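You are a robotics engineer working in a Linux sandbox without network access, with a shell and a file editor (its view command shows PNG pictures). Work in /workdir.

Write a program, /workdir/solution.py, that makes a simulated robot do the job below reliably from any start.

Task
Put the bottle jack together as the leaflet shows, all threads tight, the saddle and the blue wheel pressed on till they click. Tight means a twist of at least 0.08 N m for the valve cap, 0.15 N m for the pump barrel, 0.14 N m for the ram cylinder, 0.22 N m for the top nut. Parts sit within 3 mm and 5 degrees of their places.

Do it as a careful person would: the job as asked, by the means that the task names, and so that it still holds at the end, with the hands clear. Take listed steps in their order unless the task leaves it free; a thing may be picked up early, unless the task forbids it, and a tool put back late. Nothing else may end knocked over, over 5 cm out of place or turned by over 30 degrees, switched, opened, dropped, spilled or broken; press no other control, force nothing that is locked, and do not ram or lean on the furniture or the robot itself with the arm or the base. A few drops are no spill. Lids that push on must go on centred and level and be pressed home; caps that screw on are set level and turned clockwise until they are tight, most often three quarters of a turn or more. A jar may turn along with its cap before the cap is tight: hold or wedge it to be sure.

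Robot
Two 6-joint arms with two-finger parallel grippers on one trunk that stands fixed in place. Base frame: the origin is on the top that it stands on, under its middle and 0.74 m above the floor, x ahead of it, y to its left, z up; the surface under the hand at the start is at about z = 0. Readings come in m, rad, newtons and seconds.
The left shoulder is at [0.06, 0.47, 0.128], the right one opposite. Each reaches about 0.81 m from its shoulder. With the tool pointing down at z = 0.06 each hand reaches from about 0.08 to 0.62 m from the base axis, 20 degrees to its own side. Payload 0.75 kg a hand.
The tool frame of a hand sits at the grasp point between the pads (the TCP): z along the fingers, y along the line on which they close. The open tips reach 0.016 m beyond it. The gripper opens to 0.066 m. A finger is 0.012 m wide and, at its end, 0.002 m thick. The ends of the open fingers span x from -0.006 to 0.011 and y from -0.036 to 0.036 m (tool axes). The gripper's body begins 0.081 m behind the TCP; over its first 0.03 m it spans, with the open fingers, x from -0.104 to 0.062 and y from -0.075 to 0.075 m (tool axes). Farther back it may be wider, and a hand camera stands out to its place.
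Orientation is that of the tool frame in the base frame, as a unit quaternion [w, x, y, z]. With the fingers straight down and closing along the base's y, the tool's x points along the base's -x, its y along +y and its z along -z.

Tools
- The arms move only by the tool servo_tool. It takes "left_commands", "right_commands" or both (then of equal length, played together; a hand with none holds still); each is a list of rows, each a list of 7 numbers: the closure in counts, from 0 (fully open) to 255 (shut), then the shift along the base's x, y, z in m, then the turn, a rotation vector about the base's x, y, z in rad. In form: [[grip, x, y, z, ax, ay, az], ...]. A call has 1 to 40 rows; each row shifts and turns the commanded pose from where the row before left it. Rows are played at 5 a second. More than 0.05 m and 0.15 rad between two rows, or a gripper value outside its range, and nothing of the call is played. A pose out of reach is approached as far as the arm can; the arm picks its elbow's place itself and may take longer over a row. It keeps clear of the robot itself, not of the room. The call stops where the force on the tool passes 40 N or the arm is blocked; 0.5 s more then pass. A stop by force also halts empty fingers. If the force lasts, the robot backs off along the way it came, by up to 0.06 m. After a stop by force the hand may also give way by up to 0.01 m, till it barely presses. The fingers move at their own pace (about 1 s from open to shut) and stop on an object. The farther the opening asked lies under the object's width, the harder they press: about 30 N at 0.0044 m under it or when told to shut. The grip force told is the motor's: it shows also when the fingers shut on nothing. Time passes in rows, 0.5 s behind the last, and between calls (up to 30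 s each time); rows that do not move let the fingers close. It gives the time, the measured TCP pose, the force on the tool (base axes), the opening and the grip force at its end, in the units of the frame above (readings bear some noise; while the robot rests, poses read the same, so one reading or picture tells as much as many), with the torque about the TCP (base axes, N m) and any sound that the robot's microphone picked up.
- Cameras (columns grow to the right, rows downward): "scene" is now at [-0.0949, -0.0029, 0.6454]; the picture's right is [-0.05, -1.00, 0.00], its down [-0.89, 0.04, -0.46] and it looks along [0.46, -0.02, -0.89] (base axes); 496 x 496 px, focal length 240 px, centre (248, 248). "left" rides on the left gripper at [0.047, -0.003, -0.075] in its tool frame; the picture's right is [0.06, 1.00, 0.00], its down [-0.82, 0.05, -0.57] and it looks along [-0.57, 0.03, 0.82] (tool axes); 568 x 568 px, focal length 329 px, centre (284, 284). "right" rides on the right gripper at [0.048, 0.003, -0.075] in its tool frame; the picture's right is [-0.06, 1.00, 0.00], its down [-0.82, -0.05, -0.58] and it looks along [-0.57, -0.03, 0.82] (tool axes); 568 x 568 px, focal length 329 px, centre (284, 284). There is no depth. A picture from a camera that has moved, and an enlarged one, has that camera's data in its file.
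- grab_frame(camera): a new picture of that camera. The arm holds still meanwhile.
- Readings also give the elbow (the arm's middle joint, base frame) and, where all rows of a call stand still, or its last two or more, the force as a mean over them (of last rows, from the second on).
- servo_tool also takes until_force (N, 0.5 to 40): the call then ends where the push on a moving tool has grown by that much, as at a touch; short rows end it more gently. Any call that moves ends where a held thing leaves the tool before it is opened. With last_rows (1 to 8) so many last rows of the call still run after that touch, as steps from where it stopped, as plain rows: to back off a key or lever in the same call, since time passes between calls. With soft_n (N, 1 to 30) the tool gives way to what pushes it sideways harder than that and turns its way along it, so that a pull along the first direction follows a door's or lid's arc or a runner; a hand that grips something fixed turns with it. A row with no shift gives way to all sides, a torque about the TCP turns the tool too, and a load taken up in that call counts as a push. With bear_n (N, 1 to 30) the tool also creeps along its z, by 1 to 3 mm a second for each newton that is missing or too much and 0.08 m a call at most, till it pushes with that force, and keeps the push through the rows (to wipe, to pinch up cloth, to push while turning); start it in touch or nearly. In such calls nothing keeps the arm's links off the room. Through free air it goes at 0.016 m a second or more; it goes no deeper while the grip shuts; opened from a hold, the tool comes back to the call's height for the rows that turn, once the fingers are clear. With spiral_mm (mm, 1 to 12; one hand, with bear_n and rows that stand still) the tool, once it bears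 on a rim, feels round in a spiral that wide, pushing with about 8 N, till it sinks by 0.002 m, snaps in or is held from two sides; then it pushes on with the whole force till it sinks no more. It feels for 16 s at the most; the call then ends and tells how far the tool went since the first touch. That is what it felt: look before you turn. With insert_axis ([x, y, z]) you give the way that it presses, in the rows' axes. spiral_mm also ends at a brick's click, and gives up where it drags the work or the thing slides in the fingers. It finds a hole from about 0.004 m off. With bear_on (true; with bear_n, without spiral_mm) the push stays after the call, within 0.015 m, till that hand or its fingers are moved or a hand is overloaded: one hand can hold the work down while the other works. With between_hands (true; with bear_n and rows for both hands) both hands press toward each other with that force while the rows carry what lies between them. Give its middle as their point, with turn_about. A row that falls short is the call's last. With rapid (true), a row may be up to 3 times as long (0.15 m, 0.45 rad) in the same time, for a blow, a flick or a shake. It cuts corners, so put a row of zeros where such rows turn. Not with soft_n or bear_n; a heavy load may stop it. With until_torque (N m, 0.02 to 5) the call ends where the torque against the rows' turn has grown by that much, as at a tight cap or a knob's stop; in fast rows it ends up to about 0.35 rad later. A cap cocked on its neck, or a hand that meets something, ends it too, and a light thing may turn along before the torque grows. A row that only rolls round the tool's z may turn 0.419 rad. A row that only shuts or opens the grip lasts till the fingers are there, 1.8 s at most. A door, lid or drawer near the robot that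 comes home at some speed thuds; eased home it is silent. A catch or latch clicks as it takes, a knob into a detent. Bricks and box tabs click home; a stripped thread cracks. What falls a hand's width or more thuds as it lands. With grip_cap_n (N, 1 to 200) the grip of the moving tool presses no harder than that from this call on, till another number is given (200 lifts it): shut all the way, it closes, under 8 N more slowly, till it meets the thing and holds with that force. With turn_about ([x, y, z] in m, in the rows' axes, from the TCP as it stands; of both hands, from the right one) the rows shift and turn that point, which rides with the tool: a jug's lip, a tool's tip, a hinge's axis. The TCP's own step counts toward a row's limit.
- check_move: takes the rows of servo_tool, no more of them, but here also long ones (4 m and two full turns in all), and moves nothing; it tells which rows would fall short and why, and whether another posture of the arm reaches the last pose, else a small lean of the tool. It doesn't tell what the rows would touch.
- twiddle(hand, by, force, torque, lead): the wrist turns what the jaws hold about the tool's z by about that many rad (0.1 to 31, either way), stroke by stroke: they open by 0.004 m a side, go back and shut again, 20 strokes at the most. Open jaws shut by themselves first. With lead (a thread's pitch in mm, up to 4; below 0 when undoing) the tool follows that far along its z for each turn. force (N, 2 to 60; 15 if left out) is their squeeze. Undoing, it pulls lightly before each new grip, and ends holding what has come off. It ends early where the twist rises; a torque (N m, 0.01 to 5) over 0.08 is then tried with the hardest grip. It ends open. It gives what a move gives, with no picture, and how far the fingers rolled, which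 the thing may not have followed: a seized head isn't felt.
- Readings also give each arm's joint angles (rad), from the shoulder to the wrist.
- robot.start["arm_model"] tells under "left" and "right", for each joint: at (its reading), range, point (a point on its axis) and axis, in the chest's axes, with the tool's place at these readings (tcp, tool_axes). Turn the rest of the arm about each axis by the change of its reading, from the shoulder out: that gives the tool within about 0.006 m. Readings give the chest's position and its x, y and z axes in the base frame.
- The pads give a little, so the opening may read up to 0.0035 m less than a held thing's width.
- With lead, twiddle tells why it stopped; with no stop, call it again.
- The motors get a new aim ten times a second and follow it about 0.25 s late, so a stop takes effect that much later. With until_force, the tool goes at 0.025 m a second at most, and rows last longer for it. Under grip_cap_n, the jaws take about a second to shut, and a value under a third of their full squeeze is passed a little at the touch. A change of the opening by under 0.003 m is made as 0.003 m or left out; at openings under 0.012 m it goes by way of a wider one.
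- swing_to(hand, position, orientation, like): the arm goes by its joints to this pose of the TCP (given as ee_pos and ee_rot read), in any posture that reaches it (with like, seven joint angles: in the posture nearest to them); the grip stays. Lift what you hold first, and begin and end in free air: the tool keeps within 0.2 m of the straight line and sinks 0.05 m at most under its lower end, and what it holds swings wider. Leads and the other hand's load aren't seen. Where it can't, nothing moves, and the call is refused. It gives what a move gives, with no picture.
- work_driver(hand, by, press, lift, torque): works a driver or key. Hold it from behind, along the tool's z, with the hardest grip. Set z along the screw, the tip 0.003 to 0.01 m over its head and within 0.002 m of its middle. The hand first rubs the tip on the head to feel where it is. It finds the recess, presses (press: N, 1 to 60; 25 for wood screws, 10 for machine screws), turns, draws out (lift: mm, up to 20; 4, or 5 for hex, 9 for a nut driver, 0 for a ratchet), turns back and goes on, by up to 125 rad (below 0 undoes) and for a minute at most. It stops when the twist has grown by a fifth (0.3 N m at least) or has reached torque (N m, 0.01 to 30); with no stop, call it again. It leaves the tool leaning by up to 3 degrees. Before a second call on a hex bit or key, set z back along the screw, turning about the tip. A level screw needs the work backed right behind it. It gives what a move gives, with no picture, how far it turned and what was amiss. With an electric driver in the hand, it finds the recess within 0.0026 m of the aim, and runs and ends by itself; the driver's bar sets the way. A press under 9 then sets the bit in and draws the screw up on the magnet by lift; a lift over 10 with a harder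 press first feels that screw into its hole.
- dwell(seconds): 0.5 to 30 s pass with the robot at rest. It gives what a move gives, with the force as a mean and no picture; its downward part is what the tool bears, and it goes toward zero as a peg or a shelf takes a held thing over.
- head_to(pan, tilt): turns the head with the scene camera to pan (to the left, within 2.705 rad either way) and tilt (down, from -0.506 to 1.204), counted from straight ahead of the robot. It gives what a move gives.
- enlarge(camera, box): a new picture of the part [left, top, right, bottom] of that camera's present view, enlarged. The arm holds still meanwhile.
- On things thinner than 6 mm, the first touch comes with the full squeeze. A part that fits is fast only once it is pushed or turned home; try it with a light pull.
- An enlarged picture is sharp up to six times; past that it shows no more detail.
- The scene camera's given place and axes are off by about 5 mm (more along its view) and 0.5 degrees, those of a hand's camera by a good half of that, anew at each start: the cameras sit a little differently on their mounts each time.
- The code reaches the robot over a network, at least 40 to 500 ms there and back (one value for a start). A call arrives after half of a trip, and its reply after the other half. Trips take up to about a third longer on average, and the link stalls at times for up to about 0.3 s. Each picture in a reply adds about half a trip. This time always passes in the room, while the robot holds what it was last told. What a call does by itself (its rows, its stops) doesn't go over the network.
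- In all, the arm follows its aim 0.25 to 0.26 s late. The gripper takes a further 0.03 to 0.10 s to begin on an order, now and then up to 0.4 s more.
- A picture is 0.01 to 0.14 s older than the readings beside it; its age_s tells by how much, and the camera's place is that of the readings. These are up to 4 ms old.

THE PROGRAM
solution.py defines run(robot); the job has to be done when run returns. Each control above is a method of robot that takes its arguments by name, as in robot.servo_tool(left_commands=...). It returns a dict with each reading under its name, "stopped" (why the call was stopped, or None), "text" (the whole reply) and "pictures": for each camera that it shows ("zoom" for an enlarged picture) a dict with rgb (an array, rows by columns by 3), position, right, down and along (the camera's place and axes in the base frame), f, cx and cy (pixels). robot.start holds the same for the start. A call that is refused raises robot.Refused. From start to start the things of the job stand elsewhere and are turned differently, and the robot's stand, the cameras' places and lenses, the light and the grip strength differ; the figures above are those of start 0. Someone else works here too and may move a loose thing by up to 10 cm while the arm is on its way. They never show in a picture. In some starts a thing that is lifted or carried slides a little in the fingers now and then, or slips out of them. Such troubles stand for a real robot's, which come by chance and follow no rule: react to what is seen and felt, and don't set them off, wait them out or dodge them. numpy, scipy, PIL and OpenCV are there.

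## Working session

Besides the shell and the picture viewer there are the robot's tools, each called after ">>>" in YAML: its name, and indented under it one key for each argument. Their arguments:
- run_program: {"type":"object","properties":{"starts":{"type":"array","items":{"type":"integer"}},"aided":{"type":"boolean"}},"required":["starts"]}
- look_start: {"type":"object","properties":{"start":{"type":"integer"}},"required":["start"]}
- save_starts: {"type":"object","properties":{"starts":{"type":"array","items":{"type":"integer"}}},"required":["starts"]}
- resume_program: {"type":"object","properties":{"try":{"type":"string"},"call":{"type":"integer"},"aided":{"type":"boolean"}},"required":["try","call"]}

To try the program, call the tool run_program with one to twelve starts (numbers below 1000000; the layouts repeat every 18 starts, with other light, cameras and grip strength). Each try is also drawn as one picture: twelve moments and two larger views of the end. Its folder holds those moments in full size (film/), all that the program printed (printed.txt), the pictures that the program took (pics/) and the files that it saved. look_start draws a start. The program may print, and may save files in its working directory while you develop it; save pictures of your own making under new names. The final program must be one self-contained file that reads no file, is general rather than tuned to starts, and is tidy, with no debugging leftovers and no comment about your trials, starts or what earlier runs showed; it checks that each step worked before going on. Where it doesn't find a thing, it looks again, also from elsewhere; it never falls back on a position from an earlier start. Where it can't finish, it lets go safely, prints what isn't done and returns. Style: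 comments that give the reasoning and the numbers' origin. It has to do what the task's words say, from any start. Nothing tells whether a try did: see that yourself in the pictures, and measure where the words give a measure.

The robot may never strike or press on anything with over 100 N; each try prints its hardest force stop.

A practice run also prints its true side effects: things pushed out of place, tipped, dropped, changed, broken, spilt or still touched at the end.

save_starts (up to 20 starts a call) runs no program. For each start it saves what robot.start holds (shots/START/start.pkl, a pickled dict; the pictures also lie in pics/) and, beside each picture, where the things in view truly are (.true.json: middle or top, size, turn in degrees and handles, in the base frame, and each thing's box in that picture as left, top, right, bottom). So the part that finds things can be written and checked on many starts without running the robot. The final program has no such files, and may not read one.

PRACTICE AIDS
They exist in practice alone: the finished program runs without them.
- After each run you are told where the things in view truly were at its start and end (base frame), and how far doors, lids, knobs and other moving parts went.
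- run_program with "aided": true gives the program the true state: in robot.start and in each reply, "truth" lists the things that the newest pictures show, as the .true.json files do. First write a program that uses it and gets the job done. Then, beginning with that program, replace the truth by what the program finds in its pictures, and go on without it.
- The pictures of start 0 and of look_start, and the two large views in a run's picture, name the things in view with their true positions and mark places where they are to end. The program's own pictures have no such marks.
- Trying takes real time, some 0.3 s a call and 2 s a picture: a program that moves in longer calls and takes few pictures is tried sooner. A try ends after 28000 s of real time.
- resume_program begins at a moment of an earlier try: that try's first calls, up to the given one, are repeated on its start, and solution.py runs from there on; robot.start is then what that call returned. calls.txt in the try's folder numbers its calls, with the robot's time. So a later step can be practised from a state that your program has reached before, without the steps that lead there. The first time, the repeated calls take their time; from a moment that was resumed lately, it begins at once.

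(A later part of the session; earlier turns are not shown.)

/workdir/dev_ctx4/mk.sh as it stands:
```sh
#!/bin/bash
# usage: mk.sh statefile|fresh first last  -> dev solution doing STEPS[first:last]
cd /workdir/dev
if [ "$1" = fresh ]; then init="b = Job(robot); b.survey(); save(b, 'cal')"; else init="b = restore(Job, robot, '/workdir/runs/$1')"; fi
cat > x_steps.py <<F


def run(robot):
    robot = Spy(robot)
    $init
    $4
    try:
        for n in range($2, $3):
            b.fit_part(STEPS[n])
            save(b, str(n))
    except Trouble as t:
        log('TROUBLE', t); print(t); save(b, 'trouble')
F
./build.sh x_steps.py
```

```bash
cd /workdir/dev; wc -l m[0-9]*.py; cat mk.sh show.sh
```

```text
   259 m1_geometry.py
   144 m2_parts.py
   135 m3_vision.py
   229 m4_find.py
   204 m5_arm.py
   130 m6_room.py
   356 m7_bench.py
   363 m8_plan.py
   650 m9_job.py
  2470 total
#!/bin/bash
# usage: mk.sh fresh|statefile [python run on job before work]  -> dev solution
cd /workdir/dev
if [ "$1" = fresh ]; then init="pass"; else init="job = restore(Job, job.robot, '/workdir/runs/$1')"; fi
cat > x_steps.py <<F


def begin(job):
    $init
    ${2:-pass}
    return job
F
./build.sh x_steps.py
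#!/bin/bash
# usage: show.sh run [grep -v pattern]
sed -e 's/np.float64//g; s/array//g; s/  */ /g; s/\[ /[/g; s/ \]/]/g; s/fingers rolled/rolled/' /workdir/runs/$1*/log.txt | cut -c1-${W:-200} | grep -v -E "${2:-base 0|at hold|before|let go}"
```

```bash
cd /workdir/dev; cat m1*.py m2*.py m5*.py
```

```text
import collections
import contextlib
import functools
import itertools

import cv2
import numpy as np
from scipy.optimize import least_squares, linear_sum_assignment
from scipy.spatial.transform import Rotation

MM = 1e-3
DEG = np.pi / 180
X, Y, Z = np.eye(3)


# ---------------------------------------------------------------- rigid motions

def turn(vector):
    """The rotation matrix of a rotation vector."""
    return cv2.Rodrigues(np.asarray(vector, float).reshape(3, 1))[0]


def turn_of(matrix):
    """The rotation vector of a rotation matrix."""
    return Rotation.from_matrix(matrix[:3, :3]).as_rotvec()


def pose(at=(0, 0, 0), rot=None):
    """A 4 x 4 pose from a place and a rotation (vector or matrix)."""
    T = np.eye(4)
    T[:3, 3] = at
    if rot is not None:
        T[:3, :3] = rot if np.ndim(rot) == 2 else turn(rot)
    return T


def inv(T):
    return pose(-T[:3, :3].T @ T[:3, 3], T[:3, :3].T)


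def carry(T, points):
    return np.asarray(points, float) @ T[:3, :3].T + T[:3, 3]


def shifted(T, by):
    """The pose moved along the axes that it is given in."""
    return pose(T[:3, 3] + by, T[:3, :3])


def nudged(T, step):
    """The pose moved by step[:3] and turned by step[3:], in its own axes."""
    return T @ pose(step[:3], step[3:])


def step_between(A, B):
    """The step that nudges A to B."""
    D = inv(A) @ B
    return np.r_[D[:3, 3], turn_of(D)]


def step_map(frame):
    """The matrix that turns a small step of a body into the step of a frame fixed in it."""
    back = frame[:3, :3].T
    return np.block([[back, back @ np.cross(np.eye(3), frame[:3, 3]).T], [np.zeros((3, 3)), back]])


def unit(v):
    v = np.asarray(v, float)
    return v / np.maximum(np.linalg.norm(v, axis=-1, keepdims=True), 1e-12)


def swing(a, b):
    """The smallest rotation that takes direction a to direction b."""
    axis = np.cross(a, b)
    return turn(unit(axis) * np.arctan2(np.linalg.norm(axis), np.dot(a, b)))


def between(A, B, share):
    """The pose that share of the way from A to B, on a straight line."""
    return pose(A[:3, 3] + share * (B[:3, 3] - A[:3, 3]), A[:3, :3] @ turn(share * turn_of(inv(A) @ B)))


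def yaw_of(T):
    return np.arctan2(T[1, 0], T[0, 0])


def wrap(angle):
    return (angle + np.pi) % (2 * np.pi) - np.pi


# ---------------------------------------------------------------- solids

EDGE_STEP = 1.5 * MM   # spacing of the points that stand for an edge


def line_points(a, b):
    n = int(np.clip(np.linalg.norm(b - a) / EDGE_STEP, 1, 40))
    return a + ((np.arange(n) + 0.5) / n)[:, None] * (b - a), np.tile(unit(b - a), (n, 1))


class Lathe:
    """A turned solid. Its outline is a list of (radius, height) in mm that runs
    outward along the underside, up the outside and inward along the top."""

    def __init__(self, stuff, outline, at=(0, 0, 0), rot=None):
        self.stuff = stuff
        self.T = pose(np.array(at) * MM, rot)
        self.outline = o = np.array(outline, float) * MM
        self.r0, self.z0 = o[:-1].T
        self.dr, self.dz = np.diff(o, axis=0).T
        low, high = o[:, 1].min(), o[:, 1].max()
        self.centre = carry(self.T, [0, 0, (low + high) / 2])
        self.radius = np.hypot(o[:, 0].max(), (high - low) / 2)
        points, tangents = [], []
        for r, z in (o[:-1] if np.allclose(o[0], o[-1]) else o):
            if r > 0:
                n = int(np.clip(2 * np.pi * r / EDGE_STEP, 24, 72))
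                c, s = np.cos(np.arange(n) * 2 * np.pi / n), np.sin(np.arange(n) * 2 * np.pi / n)
                points.append(np.c_[r * c, r * s, np.full(n, z)])
                tangents.append(np.c_[-s, c, np.zeros(n)])
        self.points = carry(self.T, np.vstack(points))
        self.tangents = np.vstack(tangents) @ self.T[:3, :3].T

    def placed(self, T):
        T = T @ self.T
        return Lathe(self.stuff, self.outline / MM, T[:3, 3] / MM, T[:3, :3])

    def edges(self, eye):
        """Its circles, and the lines along which sight from the eye grazes its walls."""
        e = carry(inv(self.T), eye)
        away, side = np.hypot(e[0], e[1]), np.arctan2(e[1], e[0])
        points, tangents = [self.points], [self.tangents]
        for r0, z0, dr, dz in zip(self.r0, self.z0, self.dr, self.dz):
            if dz > 1.4 * MM and abs(r0 + dr / dz * (e[2] - z0)) < away:
                half = np.arccos((r0 + dr / dz * (e[2] - z0)) / away)
                for a in (side - half, side + half):
                    u = np.array([np.cos(a), np.sin(a), 0])
                    p, t = line_points(*carry(self.T, [u * r0 + Z * z0, u * (r0 + dr) + Z * (z0 + dz)]))
                    points.append(p)
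                    tangents.append(t)
        return np.vstack(points), np.vstack(tangents)

    def hit(self, eye, rays):
        """How far each ray goes till it meets the solid, and the normal there."""
        o, d = carry(inv(self.T), eye), rays @ self.T[:3, :3]
        dx, dy, dz = d.T[:, :, None]
        flat = np.abs(self.dz) < 1e-9
        slope = self.dr / np.where(flat, 1, self.dz)
        r_eye = self.r0 + slope * (o[2] - self.z0)
        a = dx * dx + dy * dy - (slope * dz) ** 2
        b = o[0] * dx + o[1] * dy - r_eye * slope * dz
        c = o[0] ** 2 + o[1] ** 2 - r_eye ** 2
        with np.errstate(all="ignore"):
            root = np.sqrt(b * b - a * c)
            t = np.where(flat, (self.z0 - o[2]) / dz, np.stack([(-b - root) / a, (-b + root) / a]))
            share = np.where(flat, (np.hypot(o[0] + t * dx, o[1] + t * dy) - self.r0) / self.dr,
                             (o[2] + t * dz - self.z0) / self.dz)
            t = np.where((share >= 0) & (share <= 1) & (t > 0), t, np.inf).min(axis=0)
        k = t.argmin(axis=1)
        t = t[np.arange(len(t)), k]
        outward = unit((o + np.where(np.isfinite(t), t, 0)[:, None] * d) * [1, 1, 0])
        return t, unit(outward * self.dz[k, None] - Z * self.dr[k, None]) @ self.T[:3, :3].T

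    def gaps(self, points):
        """How far points are from the cylinder that holds the solid."""
        p = carry(inv(self.T), points)
        (_, low), (radius, high) = self.outline.min(axis=0), self.outline.max(axis=0)
        out, up = np.hypot(p[:, 0], p[:, 1]) - radius, np.maximum(low - p[:, 2], p[:, 2] - high)
        return np.where((out > 0) & (up > 0), np.hypot(out, up), np.maximum(out, up))

    def skin(self, spacing):
        """Points all over that cylinder's wall."""
        (_, low), (radius, high) = self.outline.min(axis=0), self.outline.max(axis=0)
        angles = np.linspace(0, 2 * np.pi, max(8, int(2 * np.pi * radius / spacing)), endpoint=False)
        return carry(self.T, [(radius * np.cos(a), radius * np.sin(a), z) for a in angles
                              for z in np.linspace(low, high, int((high - low) / spacing) + 2)])


class Block:
    """A convex solid between two polygons with as many corners each (mm)."""

    def __init__(self, stuff, lower, upper):
        self.stuff = stuff
        lower, upper = np.array(lower, float) * MM, np.array(upper, float) * MM
        self.corners = np.vstack([lower, upper])
        self.centre = self.corners.mean(axis=0)
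        self.radius = np.linalg.norm(self.corners - self.centre, axis=1).max()
        after, above = np.roll(lower, -1, axis=0), np.roll(upper, -1, axis=0)
        walls = unit(np.cross(above - lower, upper - after))
        ends = [unit(np.cross(p[len(p) // 3] - p[0], p[2 * len(p) // 3] - p[0])) for p in (lower, upper)]
        on = np.vstack([(lower + after + upper + above) / 4, lower[:1], upper[:1]])
        normals = np.vstack([walls, ends])
        self.normals = normals * np.sign(np.sum(normals * (on - self.centre), axis=1))[:, None]
        self.offsets = np.sum(self.normals * on, axis=1)
        walls = self.normals[:-2]
        sharp = np.sum(walls * np.roll(walls, 1, axis=0), axis=1) < np.cos(35 * DEG)
        lines = [*zip(lower, after), *zip(upper, above), *zip(lower[sharp], upper[sharp])]
        self.points, self.tangents = map(np.vstack, zip(*(line_points(a, b) for a, b in lines)))

    def placed(self, T):
        return Block(self.stuff, *np.split(carry(T, self.corners) / MM, 2))

    def edges(self, eye):
        return self.points, self.tangents

    def hit(self, eye, rays):
        rate = rays @ self.normals.T
        with np.errstate(all="ignore"):
            t = (self.offsets - self.normals @ eye) / rate
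        enter = np.where(rate < 0, t, -np.inf)
        near, far = enter.max(axis=1), np.where(rate >= 0, t, np.inf).min(axis=1)
        return np.where((near < far) & (near > 0), near, np.inf), self.normals[enter.argmax(axis=1)]

    def gaps(self, points):
        """How far points are from the solid, at least."""
        return (points @ self.normals.T - self.offsets).max(axis=1)

    def skin(self, spacing):
        """Points all over its walls."""
        lower, upper = np.split(self.corners, 2)
        points = []
        for share in np.linspace(0, 1, int(np.linalg.norm(upper - lower, axis=1).max() / spacing) + 2):
            ring = lower + share * (upper - lower)
            points += [np.linspace(a, b, int(np.linalg.norm(b - a) / spacing) + 1, endpoint=False)
                       for a, b in zip(ring, np.roll(ring, -1, axis=0))]
        return np.vstack(points)


def prism(stuff, polygon, z0, z1):
    return Block(stuff, [(x, y, z0) for x, y in polygon], [(x, y, z1) for x, y in polygon])


def box(stuff, x0, x1, y0, y1, z0, z1):
    return prism(stuff, [(x0, y0), (x1, y0), (x1, y1), (x0, y1)], z0, z1)


def rounded(half_x, half_y, radius):
    """A rectangle with round corners."""
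    return [(sx * (half_x - radius) + radius * np.cos(a), sy * (half_y - radius) + radius * np.sin(a))
            for k, (sx, sy) in enumerate([(1, 1), (-1, 1), (-1, -1), (1, -1)])
            for a in (k + np.linspace(0, 1, 5)) * np.pi / 2]


def cast(bodies, rays):
    """What rays from the origin meet first among bodies, a list of (solids, pose):
    the distance, the body's number (-1 for none), the stuff and the normal."""
    far, owner = np.full(len(rays), np.inf), np.full(len(rays), -1)
    stuff, normal = np.zeros(len(rays), int), np.zeros((len(rays), 3))
    for number, (solids, T) in enumerate(bodies):
        eye, local = inv(T)[:3, 3], rays @ T[:3, :3]
        for solid in solids:
            to = solid.centre - eye
            close = np.flatnonzero(to @ to - (local @ to) ** 2 < 1.01 * solid.radius ** 2)
            if len(close):
                t, n = solid.hit(eye, local[close])
                first = t < far[close]
                k = close[first]
                far[k], owner[k], stuff[k], normal[k] = t[first], number, solid.stuff, n[first] @ T[:3, :3].T
    return far, owner, stuff, normal


# ---------------------------------------------------------------- the parts
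# All sizes are in mm, measured in enlarged camera pictures. A round part has its own z along its
# axis, pointing away from the place that it goes into, and its origin in the end that goes first.

TABLE, RED, STEEL, BLACK, BRASS, BLUE, COPPER, PAPER, FINGER = range(9)

PLATE = 18.0
PORTS = [(-67, 29), (-67, -29)]
RING, STUD, WHEEL_STUD = (-27, 0), (65, 0), (55, -33)
PIVOT = (23, 0, 93)
FORK = 14.4   # half the outer width of the fork
RACK = [("seal", (0, 0, 0)), ("seal", (-80, 0, 0)), ("washer", (58, -17, 0))]


def rod(stuff, radius, z0, z1, chamfer=0.0, at=(0, 0, 0), rot=None):
    top = [(radius, z1 - chamfer), (radius - chamfer, z1)] if chamfer else [(radius, z1)]
    return Lathe(stuff, [(0, z0), (radius, z0), *top, (0, z1)], at, rot)


def tube(stuff, inner, outer, z0, z1, at=(0, 0, 0)):
    return Lathe(stuff, [(inner, z0), (outer, z0), (outer, z1), (inner, z1), (inner, z0)], at)


def spot(radius, at, rot=None):
    """A hole, drawn as a dark disc."""
    return Lathe(BLACK, [(radius, 0.05), (0, 0.05)], at, rot)


def base_solids():
    edge, top = rounded(86.7, 46.7, 11.7), rounded(85.7, 45.7, 10.7)
    solids = [prism(RED, edge, 1, PLATE - 1),
              Block(RED, [(*p, PLATE - 1) for p in edge], [(*p, PLATE) for p in top]),
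              box(RED, 10.4, 33.6, -FORK, FORK, PLATE, 82.1), box(RED, 10.4, 13.4, -9.1, 9.1, 82.1, 97.4),
              tube(STEEL, 16.45, 21.5, PLATE, 29.2, (*RING, 0)),
              rod(STEEL, 6.9, PLATE, 30.8, at=(*STUD, 0)), spot(1.8, (*STUD, 30.8)),
              rod(RED, 8, PLATE, 22.3, at=(*WHEEL_STUD, 0)), rod(STEEL, 4, 22.3, 32.7, at=(*WHEEL_STUD, 0))]
    for side, port in zip((1, -1), PORTS):
        solids += [rod(RED, 12.9, PLATE, 23.1, at=(*port, 0)), tube(STEEL, 6.3, 10.35, 23.1, 31.7, (*port, 0)),
                   box(RED, 10.4, 33.6, *sorted((side * 9.1, side * FORK)), 82.1, 101.7),
                   spot(4.2, (PIVOT[0], side * FORK, PIVOT[2]), -side * X * np.pi / 2),
                   spot(4.2, (PIVOT[0], side * 9.1, PIVOT[2]), side * X * np.pi / 2)]
    return solids


def polygon(n, radius):
    return [(radius * np.cos(a), radius * np.sin(a)) for a in np.arange(n) * 2 * np.pi / n]


def hole(radius, at, rot=None):
    """A hole of no sure colour."""
    return Lathe(TABLE, [(radius, 0.05), (0, 0.05)], at, rot)


SHAPE = {
    "base": base_solids(),
    "valve": [rod(BRASS, 6, 0.4, 10.2), rod(BLACK, 6.05, 10.2, 12.2), rod(BRASS, 6, 12.2, 23.6, 1)],
    "cap": [Lathe(STEEL, [(0, 21), (10.6, 21), (10.6, 0), (14.4, 0), (14.4, 23.5), (12.9, 25), (0, 25)])],
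    "washer": [tube(COPPER, 7.4, 13.9, 0.2, 2.2)],
    "barrel": [tube(STEEL, 7.2, 12.8, 0.2, 13), tube(STEEL, 5.4, 12.8, 13, 35.8), tube(STEEL, 5.4, 8, 35.8, 40.8)],
    "seal": [tube(BLACK, 22, 27.25, 0.5, 4.5)],
    "cylinder": [tube(STEEL, 11.6, 16, 0.6, 114.4)],
    "ram": [rod(STEEL, 11, 0, 136.4, 1), rod(STEEL, 6, 136.4, 146, 1)],
    "tank": [tube(RED, 22, 25.45, 0.4, 25), rod(BRASS, 25.45, 25, 59), rod(RED, 25.45, 59, 80), hole(16.6, (0, 0, 80)),
             tube(RED, 16.6, 25.45, 80, 84.5), tube(RED, 16.6, 20.5, 84.5, 89.5)],
    "nut": [tube(STEEL, 16.4, 27.2, 0.2, 3.5), prism(STEEL, polygon(6, 26.7), 3.5, 25.9), spot(11.6, (0, 0, 25.9))],
    "wheel": [rod(BLUE, 12.4, 0, 16.6)],
    "saddle": [rod(BLACK, 15.9, 0, 16, 1.4)],
    "spring": [tube(BLACK, 9, 11.2, 0.4, 19.4)],
    "plunger": [rod(STEEL, 5, 0.3, 35.6), rod(STEEL, 12.4, 35.6, 41.7, 0.8)],
    "lever": [box(BLACK, -8.7, 8.7, -7.9, 7.9, 0, 69), rod(BLACK, 9.4, 69, 107), hole(6.5, (0, 0, 107)),
              hole(4.5, (0, 7.9, 9), -X * np.pi / 2), hole(4.5, (0, -7.9, 9), X * np.pi / 2)],
    "pin": [rod(STEEL, 3.9, 0.3, 34.3), rod(BRASS, 10.3, 34.3, 55.7)],
    "handle": [rod(STEEL, 6, 0.3, 80), rod(RED, 11.25, 80, 163.5, 1.5)],
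    # The rack, about its inner seal: the board, two rails under each seal, the washer's peg and a socket.
    "rack": [box(TABLE, -112, 117, -40, 40, 0, 6), *(box(TABLE, x - 3, x + 3, -35, 35, 6, 16) for x in (-93, -67, -13, 13)),
             rod(TABLE, 10, 6, 16, at=(58, -17, 0)), rod(TABLE, 5, 16, 23, at=(58, -17, 0)), rod(TABLE, 11, 6, 32, at=(100, 22, 0))],
    # An A3 sheet on a stand that leans back by 30 degrees.
    "leaflet": [Block(PAPER, [(0, -210, 0), (150, -210, 0), (150, 210, 0), (0, 210, 0)],
                      [(148, -210, 257), (152, -210, 257), (152, 210, 257), (148, 210, 257)])],
}


def lying(length, radius, other=None):
    """How a round part lies, with its middle over the origin and its z along x. With other, it
    rests on that radius at its own origin and on the first one at its far end."""
    other = radius if other is None else other
    slope = np.arctan2(radius - other, length)
    return pose((-length / 2 * MM, 0, other * MM), Y * (np.pi / 2 - slope))


def standing(height=0.0):
    return pose((0, 0, height * MM))


def overturned(length):
    return pose((0, 0, length * MM), X * np.pi)


# The ways in which each kind rests, each with the turn after which it looks the same (0: any).
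# The first is how it is laid out for the job; the others occur after a fall.
FULL, HALF = 2 * np.pi, np.pi
RESTS = {
    "base": [(standing(), FULL)],
    "valve": [(standing(), 0), (lying(24, 6), HALF)],
    "cap": [(standing(), 0), (lying(25, 14), FULL), (overturned(25), 0)],
    "washer": [(standing(16), 0), (standing(), 0)],
    "barrel": [(lying(41, 12.6), FULL), (standing(), 0), (overturned(41), 0)],
    "seal": [(standing(16), 0), (standing(), 0)],
    "cylinder": [(lying(115, 15.6), HALF), (standing(), 0)],
    "ram": [(standing(), 0), (lying(146, 11), FULL)],
    "tank": [(standing(), 0), (lying(90, 25), FULL), (overturned(90), 0)],
    "nut": [(standing(), FULL / 6), (overturned(26), FULL / 6)],
    "wheel": [(standing(), 0), (lying(16.6, 12), FULL), (overturned(16.6), 0)],
    "saddle": [(standing(), 0), (lying(16, 15.5), FULL), (overturned(16), 0)],
    "spring": [(standing(), 0), (lying(20, 11), HALF)],
    "plunger": [(standing(), 0), (lying(36, 12.4, 5), FULL), (overturned(42), 0)],
    "lever": [(lying(107, 9.2), FULL)],
    "pin": [(lying(56, 9.8), FULL), (overturned(56), 0)],
    "handle": [(lying(165, 11), FULL)],
}
# The parts whose ends look alike, with their lengths.
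EITHER_WAY = {"spring": 20, "seal": 5, "washer": 2.4, "valve": 24, "cylinder": 115}


@functools.lru_cache(64)
def finger_solids(width):
    """Both fingers at an opening (mm), in the tool's axes. Each row: z, back and front x, inner and outer y from the
    half opening. The inner faces draw apart behind the tips, so the fingers pinch with their ends."""
    sections = [(16.6, -1.7, 8.4, 0, 1.3), (-30, -18, 17.5, 4.5, 22.5), (-44, -25, 27, 5.9, 27),
                (-52, -27, 28.5, 6.7, 28), (-75, -21, 21, 7, 28)]
    solids = []
    for side in (1, -1):
        rings = [[(x, side * (width / 2 + y), z) for x, y in ((x0, y0), (x1, y0), (x1, y1), (x0, y1))]
                 for z, x0, x1, y0, y1 in sections]
        solids += [Block(FINGER, a, b) for a, b in zip(rings, rings[1:])]
    return solids


# The gripper's body, its camera, the bracket across from that, and the wrist, in the tool's axes.
PALM = [box(FINGER, -22, 22, -78, 78, -95, -72), box(FINGER, -35, 35, -75, 75, -115, -95),
        box(FINGER, 35, 62, -22, 22, -115, -70), box(FINGER, -115, -35, -32, 32, -130, -90),
        box(FINGER, -38, 38, -38, 38, -165, -115)]


# ---------------------------------------------------------------- the arms
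# Lengths and ranges are those of robot.start["arm_model"]. Angles about a link's own length count
# the same way round for both arms here; the left arm reads them with the other sign.

SHOULDER = {"left": pose((0.06, 0.47, 0.128)), "right": pose((0.06, -0.47, 0.128))}
UPPER_ARM, FOREARM, HAND = np.array([0.06, 0, 0.3]), 0.3, 0.1997
CRANK = np.arctan2(UPPER_ARM[0], UPPER_ARM[2])
# The ranges less what the joints may be misread by. Elbow and wrist also stay clear of being
# straight, where a small step of the tool would take a large one of the joints.
LOWEST = np.array([-2.9, -1.7, CRANK + 0.4, -2.9, 0.3, -2.9])
HIGHEST = np.array([2.9, 1.12, 2.9, 2.9, 2.08, 2.9])
DOWN = turn(Y * np.pi)   # the tool's axes when it points straight down


def links(shoulder, q):
    """The elbow, the wrist and the tool's pose at these joint angles."""
    upper = shoulder[:3, :3] @ turn(Z * q[0]) @ turn(Y * q[1])
    lower = upper @ turn(Y * q[2])
    tool = lower @ turn(Z * q[3]) @ turn(Y * q[4]) @ turn(Z * q[5])
    elbow = shoulder[:3, 3] + upper @ UPPER_ARM
    wrist = elbow + lower[:, 2] * FOREARM
    return elbow, wrist, pose(wrist + tool[:, 2] * HAND, tool)


def tool_at(shoulder, q):
    return links(shoulder, q)[2]


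def joints_for(shoulder, T):
    """The joint angles for a pose of the tool, with the elbow up. Out of reach, the elbow is straight."""
    T = inv(shoulder) @ T
    x, y, z = T[:3, 3] - T[:3, 2] * HAND
    upper = np.linalg.norm(UPPER_ARM)
    bend = np.arccos(np.clip((x * x + y * y + z * z - upper ** 2 - FOREARM ** 2) / (2 * upper * FOREARM), -1, 1))
    lift = np.arctan2(np.hypot(x, y), z) - np.arctan2(FOREARM * np.sin(bend), upper + FOREARM * np.cos(bend))
    waist = np.arctan2(y, x)
    R = (turn(Z * waist) @ turn(Y * (lift + bend))).T @ T[:3, :3]
    return np.array([waist, lift - CRANK, bend + CRANK, np.arctan2(R[1, 2], R[0, 2]),
                     np.arccos(np.clip(R[2, 2], -1, 1)), np.arctan2(R[2, 1], -R[2, 0])])


def leeway(q):
    """How far the joints are from their bounds; negative beyond them."""
    return min(np.min(q - LOWEST), np.min(HIGHEST - q))


def row_between(A, B):
    return np.r_[B[:3, 3] - A[:3, 3], turn_of(B[:3, :3] @ A[:3, :3].T)]


OPEN = 66 * MM
STILL = np.zeros(6)
# By how much its aim must lead a joint before it slides, from small steps to and fro.
STICTION = np.array([3.5, 12, 9, 2.5, 4.5, 2.5]) * 1e-3
HANG = 1.2 * DEG   # the mean slant between the aim and the pose that is read


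class Trouble(Exception):
    """A step went otherwise than it should."""


class Arm:
    """One arm. Its joints are misread by constant offsets, and both it and its camera are mounted a little
    otherwise than told; once that is known, q and T are its true angles and the tool's true pose."""

    def __init__(self, robot, side):
        self.robot, self.side = robot, side
        self.shoulder, self.offsets = SHOULDER[side], np.zeros(6)
        self.lead = np.zeros(6)   # how far each joint's aim is from where it would rest without friction
        self.closure = 0
        self.load = None          # the thing in the fingers, and its pose in the tool's axes
        self.hold = None          # how it was taken, as one of ways_to_hold
        self.push = 0             # the force that the hand was last told to bear down with
        self.clicks = 0
        self.note(robot.start)
        self.told_mount = inv(self.T) @ Picture(robot.start["pictures"][side]).T
        self.mount = self.told_mount

    def note(self, reply):
        w, *xyz = reply[self.side + "_ee_rot"]
        self.read = joints_for(SHOULDER[self.side], pose(reply[self.side + "_ee_pos"], Rotation.from_quat([*xyz, w]).as_matrix()))
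        self.clock, self.width = reply["clock"], reply[self.side + "_width"]
        self.force = np.array(reply.get(self.side + "_mean force", reply[self.side + "_force"]))
        self.twist = reply[self.side + "_moment"] @ self.T[:3, 2]
        self.clicks += any(sound in reply.get("text", "") for sound in ("snap", "click"))
        return reply

    @property
    def q(self):
        return self.read + self.offsets

    @property
    def T(self):
        return tool_at(self.shoulder, self.q)

    def joints(self, T):
        return joints_for(self.shoulder, T)

    def aim_for(self, q):
        """The pose to aim at for these true angles, but for a steady shift. The joints give under the arm's
        weight and let the hand hang; that slant must stay in the arm's plane when the hand rolls."""
        read = q - self.offsets
        T = tool_at(SHOULDER[self.side], read)
        return pose(T[:3, 3], turn(-HANG * turn(Z * read[0]) @ Y) @ T[:3, :3])

    def look(self):
        """A picture from the hand's camera, with the camera's true pose. The joints creep on after a
        move and a picture is older than its readings, so the arm first comes to rest."""
        self.play([STILL] * 2)
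        pic = Picture(self.robot.grab_frame(camera=self.side)["pictures"][self.side])
        self.read = pic.read = joints_for(SHOULDER[self.side], pic.T @ inv(self.told_mount))
        pic.T = self.T @ self.mount
        return pic

    def in_view(self, load=True):
        """The fingers and what they hold, as bodies in the camera's axes."""
        bodies = [(finger_solids(round(self.width / MM)), inv(self.mount))]
        if load and self.load:
            bodies.append((SHAPE[self.load[0].kind], inv(self.mount) @ self.load[1]))
        return bodies

    def play(self, steps, **options):
        """Play rows of shifts and turns, in as many calls as it takes."""
        rows = [[int(self.closure), *map(float, step)] for step in steps]
        for first in range(0, len(rows), 40):
            reply = self.note(self.robot.servo_tool(**{self.side + "_commands": rows[first:first + 40]}, **options))
            if self.load and self.closure == 255 and (self.width < 0.3 * HOLDS[self.load[0].kind][0] * MM
                                                      or "left the tool" in (reply["stopped"] or "")):
                (thing, held), self.load = self.load, None
                thing.T = self.T @ held
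                raise Trouble("the %s slipped out of the fingers" % thing.kind)
            if reply["stopped"]:
                if "spiral_mm" in options or "until_torque" in options:
                    break
                raise Trouble("the %s arm was %s" % (self.side, reply["stopped"]))
        return reply

    def follow(self, way, speed=0.03, **options):
        """Go by a list of joint angles, starting and ending gently. speed is in m a row; the tool
        turns by 4 rad for each m of that, which keeps under the 0.15 rad that a row may have. A nearly
        straight elbow goes slowly, as its friction reads as a large force then."""
        way = np.array([self.q, *way])
        fine = np.vstack([np.linspace(a, b, int(np.abs(b - a).max() / 0.02) + 1, endpoint=False)
                          for a, b in zip(way, way[1:])] + [way[-1]])
        poses = [self.aim_for(q) for q in fine]
        steps = np.array([row_between(a, b) for a, b in zip(poses, poses[1:])])
        elbow = np.abs(np.diff(fine[:, 2])) * 0.35 / np.maximum(fine[1:, 2] - CRANK, 0.4) ** 2
        lengths = [np.linalg.norm(steps[:, :3], axis=1), np.linalg.norm(steps[:, 3:], axis=1) / 4, elbow]
        done = np.r_[0, np.cumsum(np.max(lengths, axis=0) + 1e-9)]
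        count = int(done[-1] / speed) + 1
        pace = np.convolve(np.ones(count), np.ones(min(count, 3)))
        marks = np.r_[0, np.cumsum(pace)] / pace.sum() * done[-1]
        stops = np.array([np.interp(marks, done, joint) for joint in fine.T]).T
        poses = [self.aim_for(q) for q in stops]
        steps = [row_between(a, b) for a, b in zip(poses, poses[1:])]
        reply = self.play(steps, **options)
        for change in np.diff(stops, axis=0):
            self.lead = np.clip(self.lead + change, -STICTION, STICTION)
        return reply

    def line_to(self, T, speed=0.015):
        """Take the tool straight to a pose."""
        start = self.T
        count = int(max(np.linalg.norm((T - start)[:3, 3]) / 0.005, np.linalg.norm(turn_of(inv(start) @ T)) / 0.1)) + 1
        return self.follow([self.joints(between(start, T, k / count)) for k in range(count + 1)], speed)

    def shift_aim(self, change, **options):
        """Shift the joints' aims by these angles."""
        row = row_between(self.aim_for(self.q), self.aim_for(self.q + change))
        count = int(max(np.linalg.norm(row[:3]) / 0.015, np.linalg.norm(row[3:]) / 0.08)) + 1
        return self.play([row / count] * count, **options)

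    def step_to(self, T, **options):
        """One short step to a pose, aiming each joint that is to move ahead by its stiction.
        Gives by how much the joints fell short, beyond that."""
        change, before = self.joints(T) - self.q, self.read
        lead = 0.8 * STICTION * np.clip(change / 0.004, -1, 1)
        self.shift_aim(change + lead - self.lead, **options)
        lead += change - (self.read - before)
        self.lead = np.clip(lead, -STICTION, STICTION)
        return lead - self.lead

    def settle_at(self, T, within=1.0 * MM, point=(0, 0, 0.015), tries=6):
        """Step toward a pose until a point that rides with the tool is where it should be."""
        for _ in range(tries):
            if self.off(T, point) < within:
                return True
            self.step_to(T)
        return self.off(T, point) < within

    def off(self, T, point):
        """How far the tool is from a pose; a degree counts like a millimetre."""
        return max(np.linalg.norm(carry(self.T, point) - carry(T, point)),
                   np.linalg.norm(turn_of(inv(T) @ self.T)) * MM / DEG)

    def open_to(self, width):
        """Set the opening for the rows to come."""
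        self.closure = round(255 * np.clip(1 - width / OPEN, 0, 1))

    def grip(self, width, **options):
        self.open_to(width)
        return self.play([STILL], **options)
```

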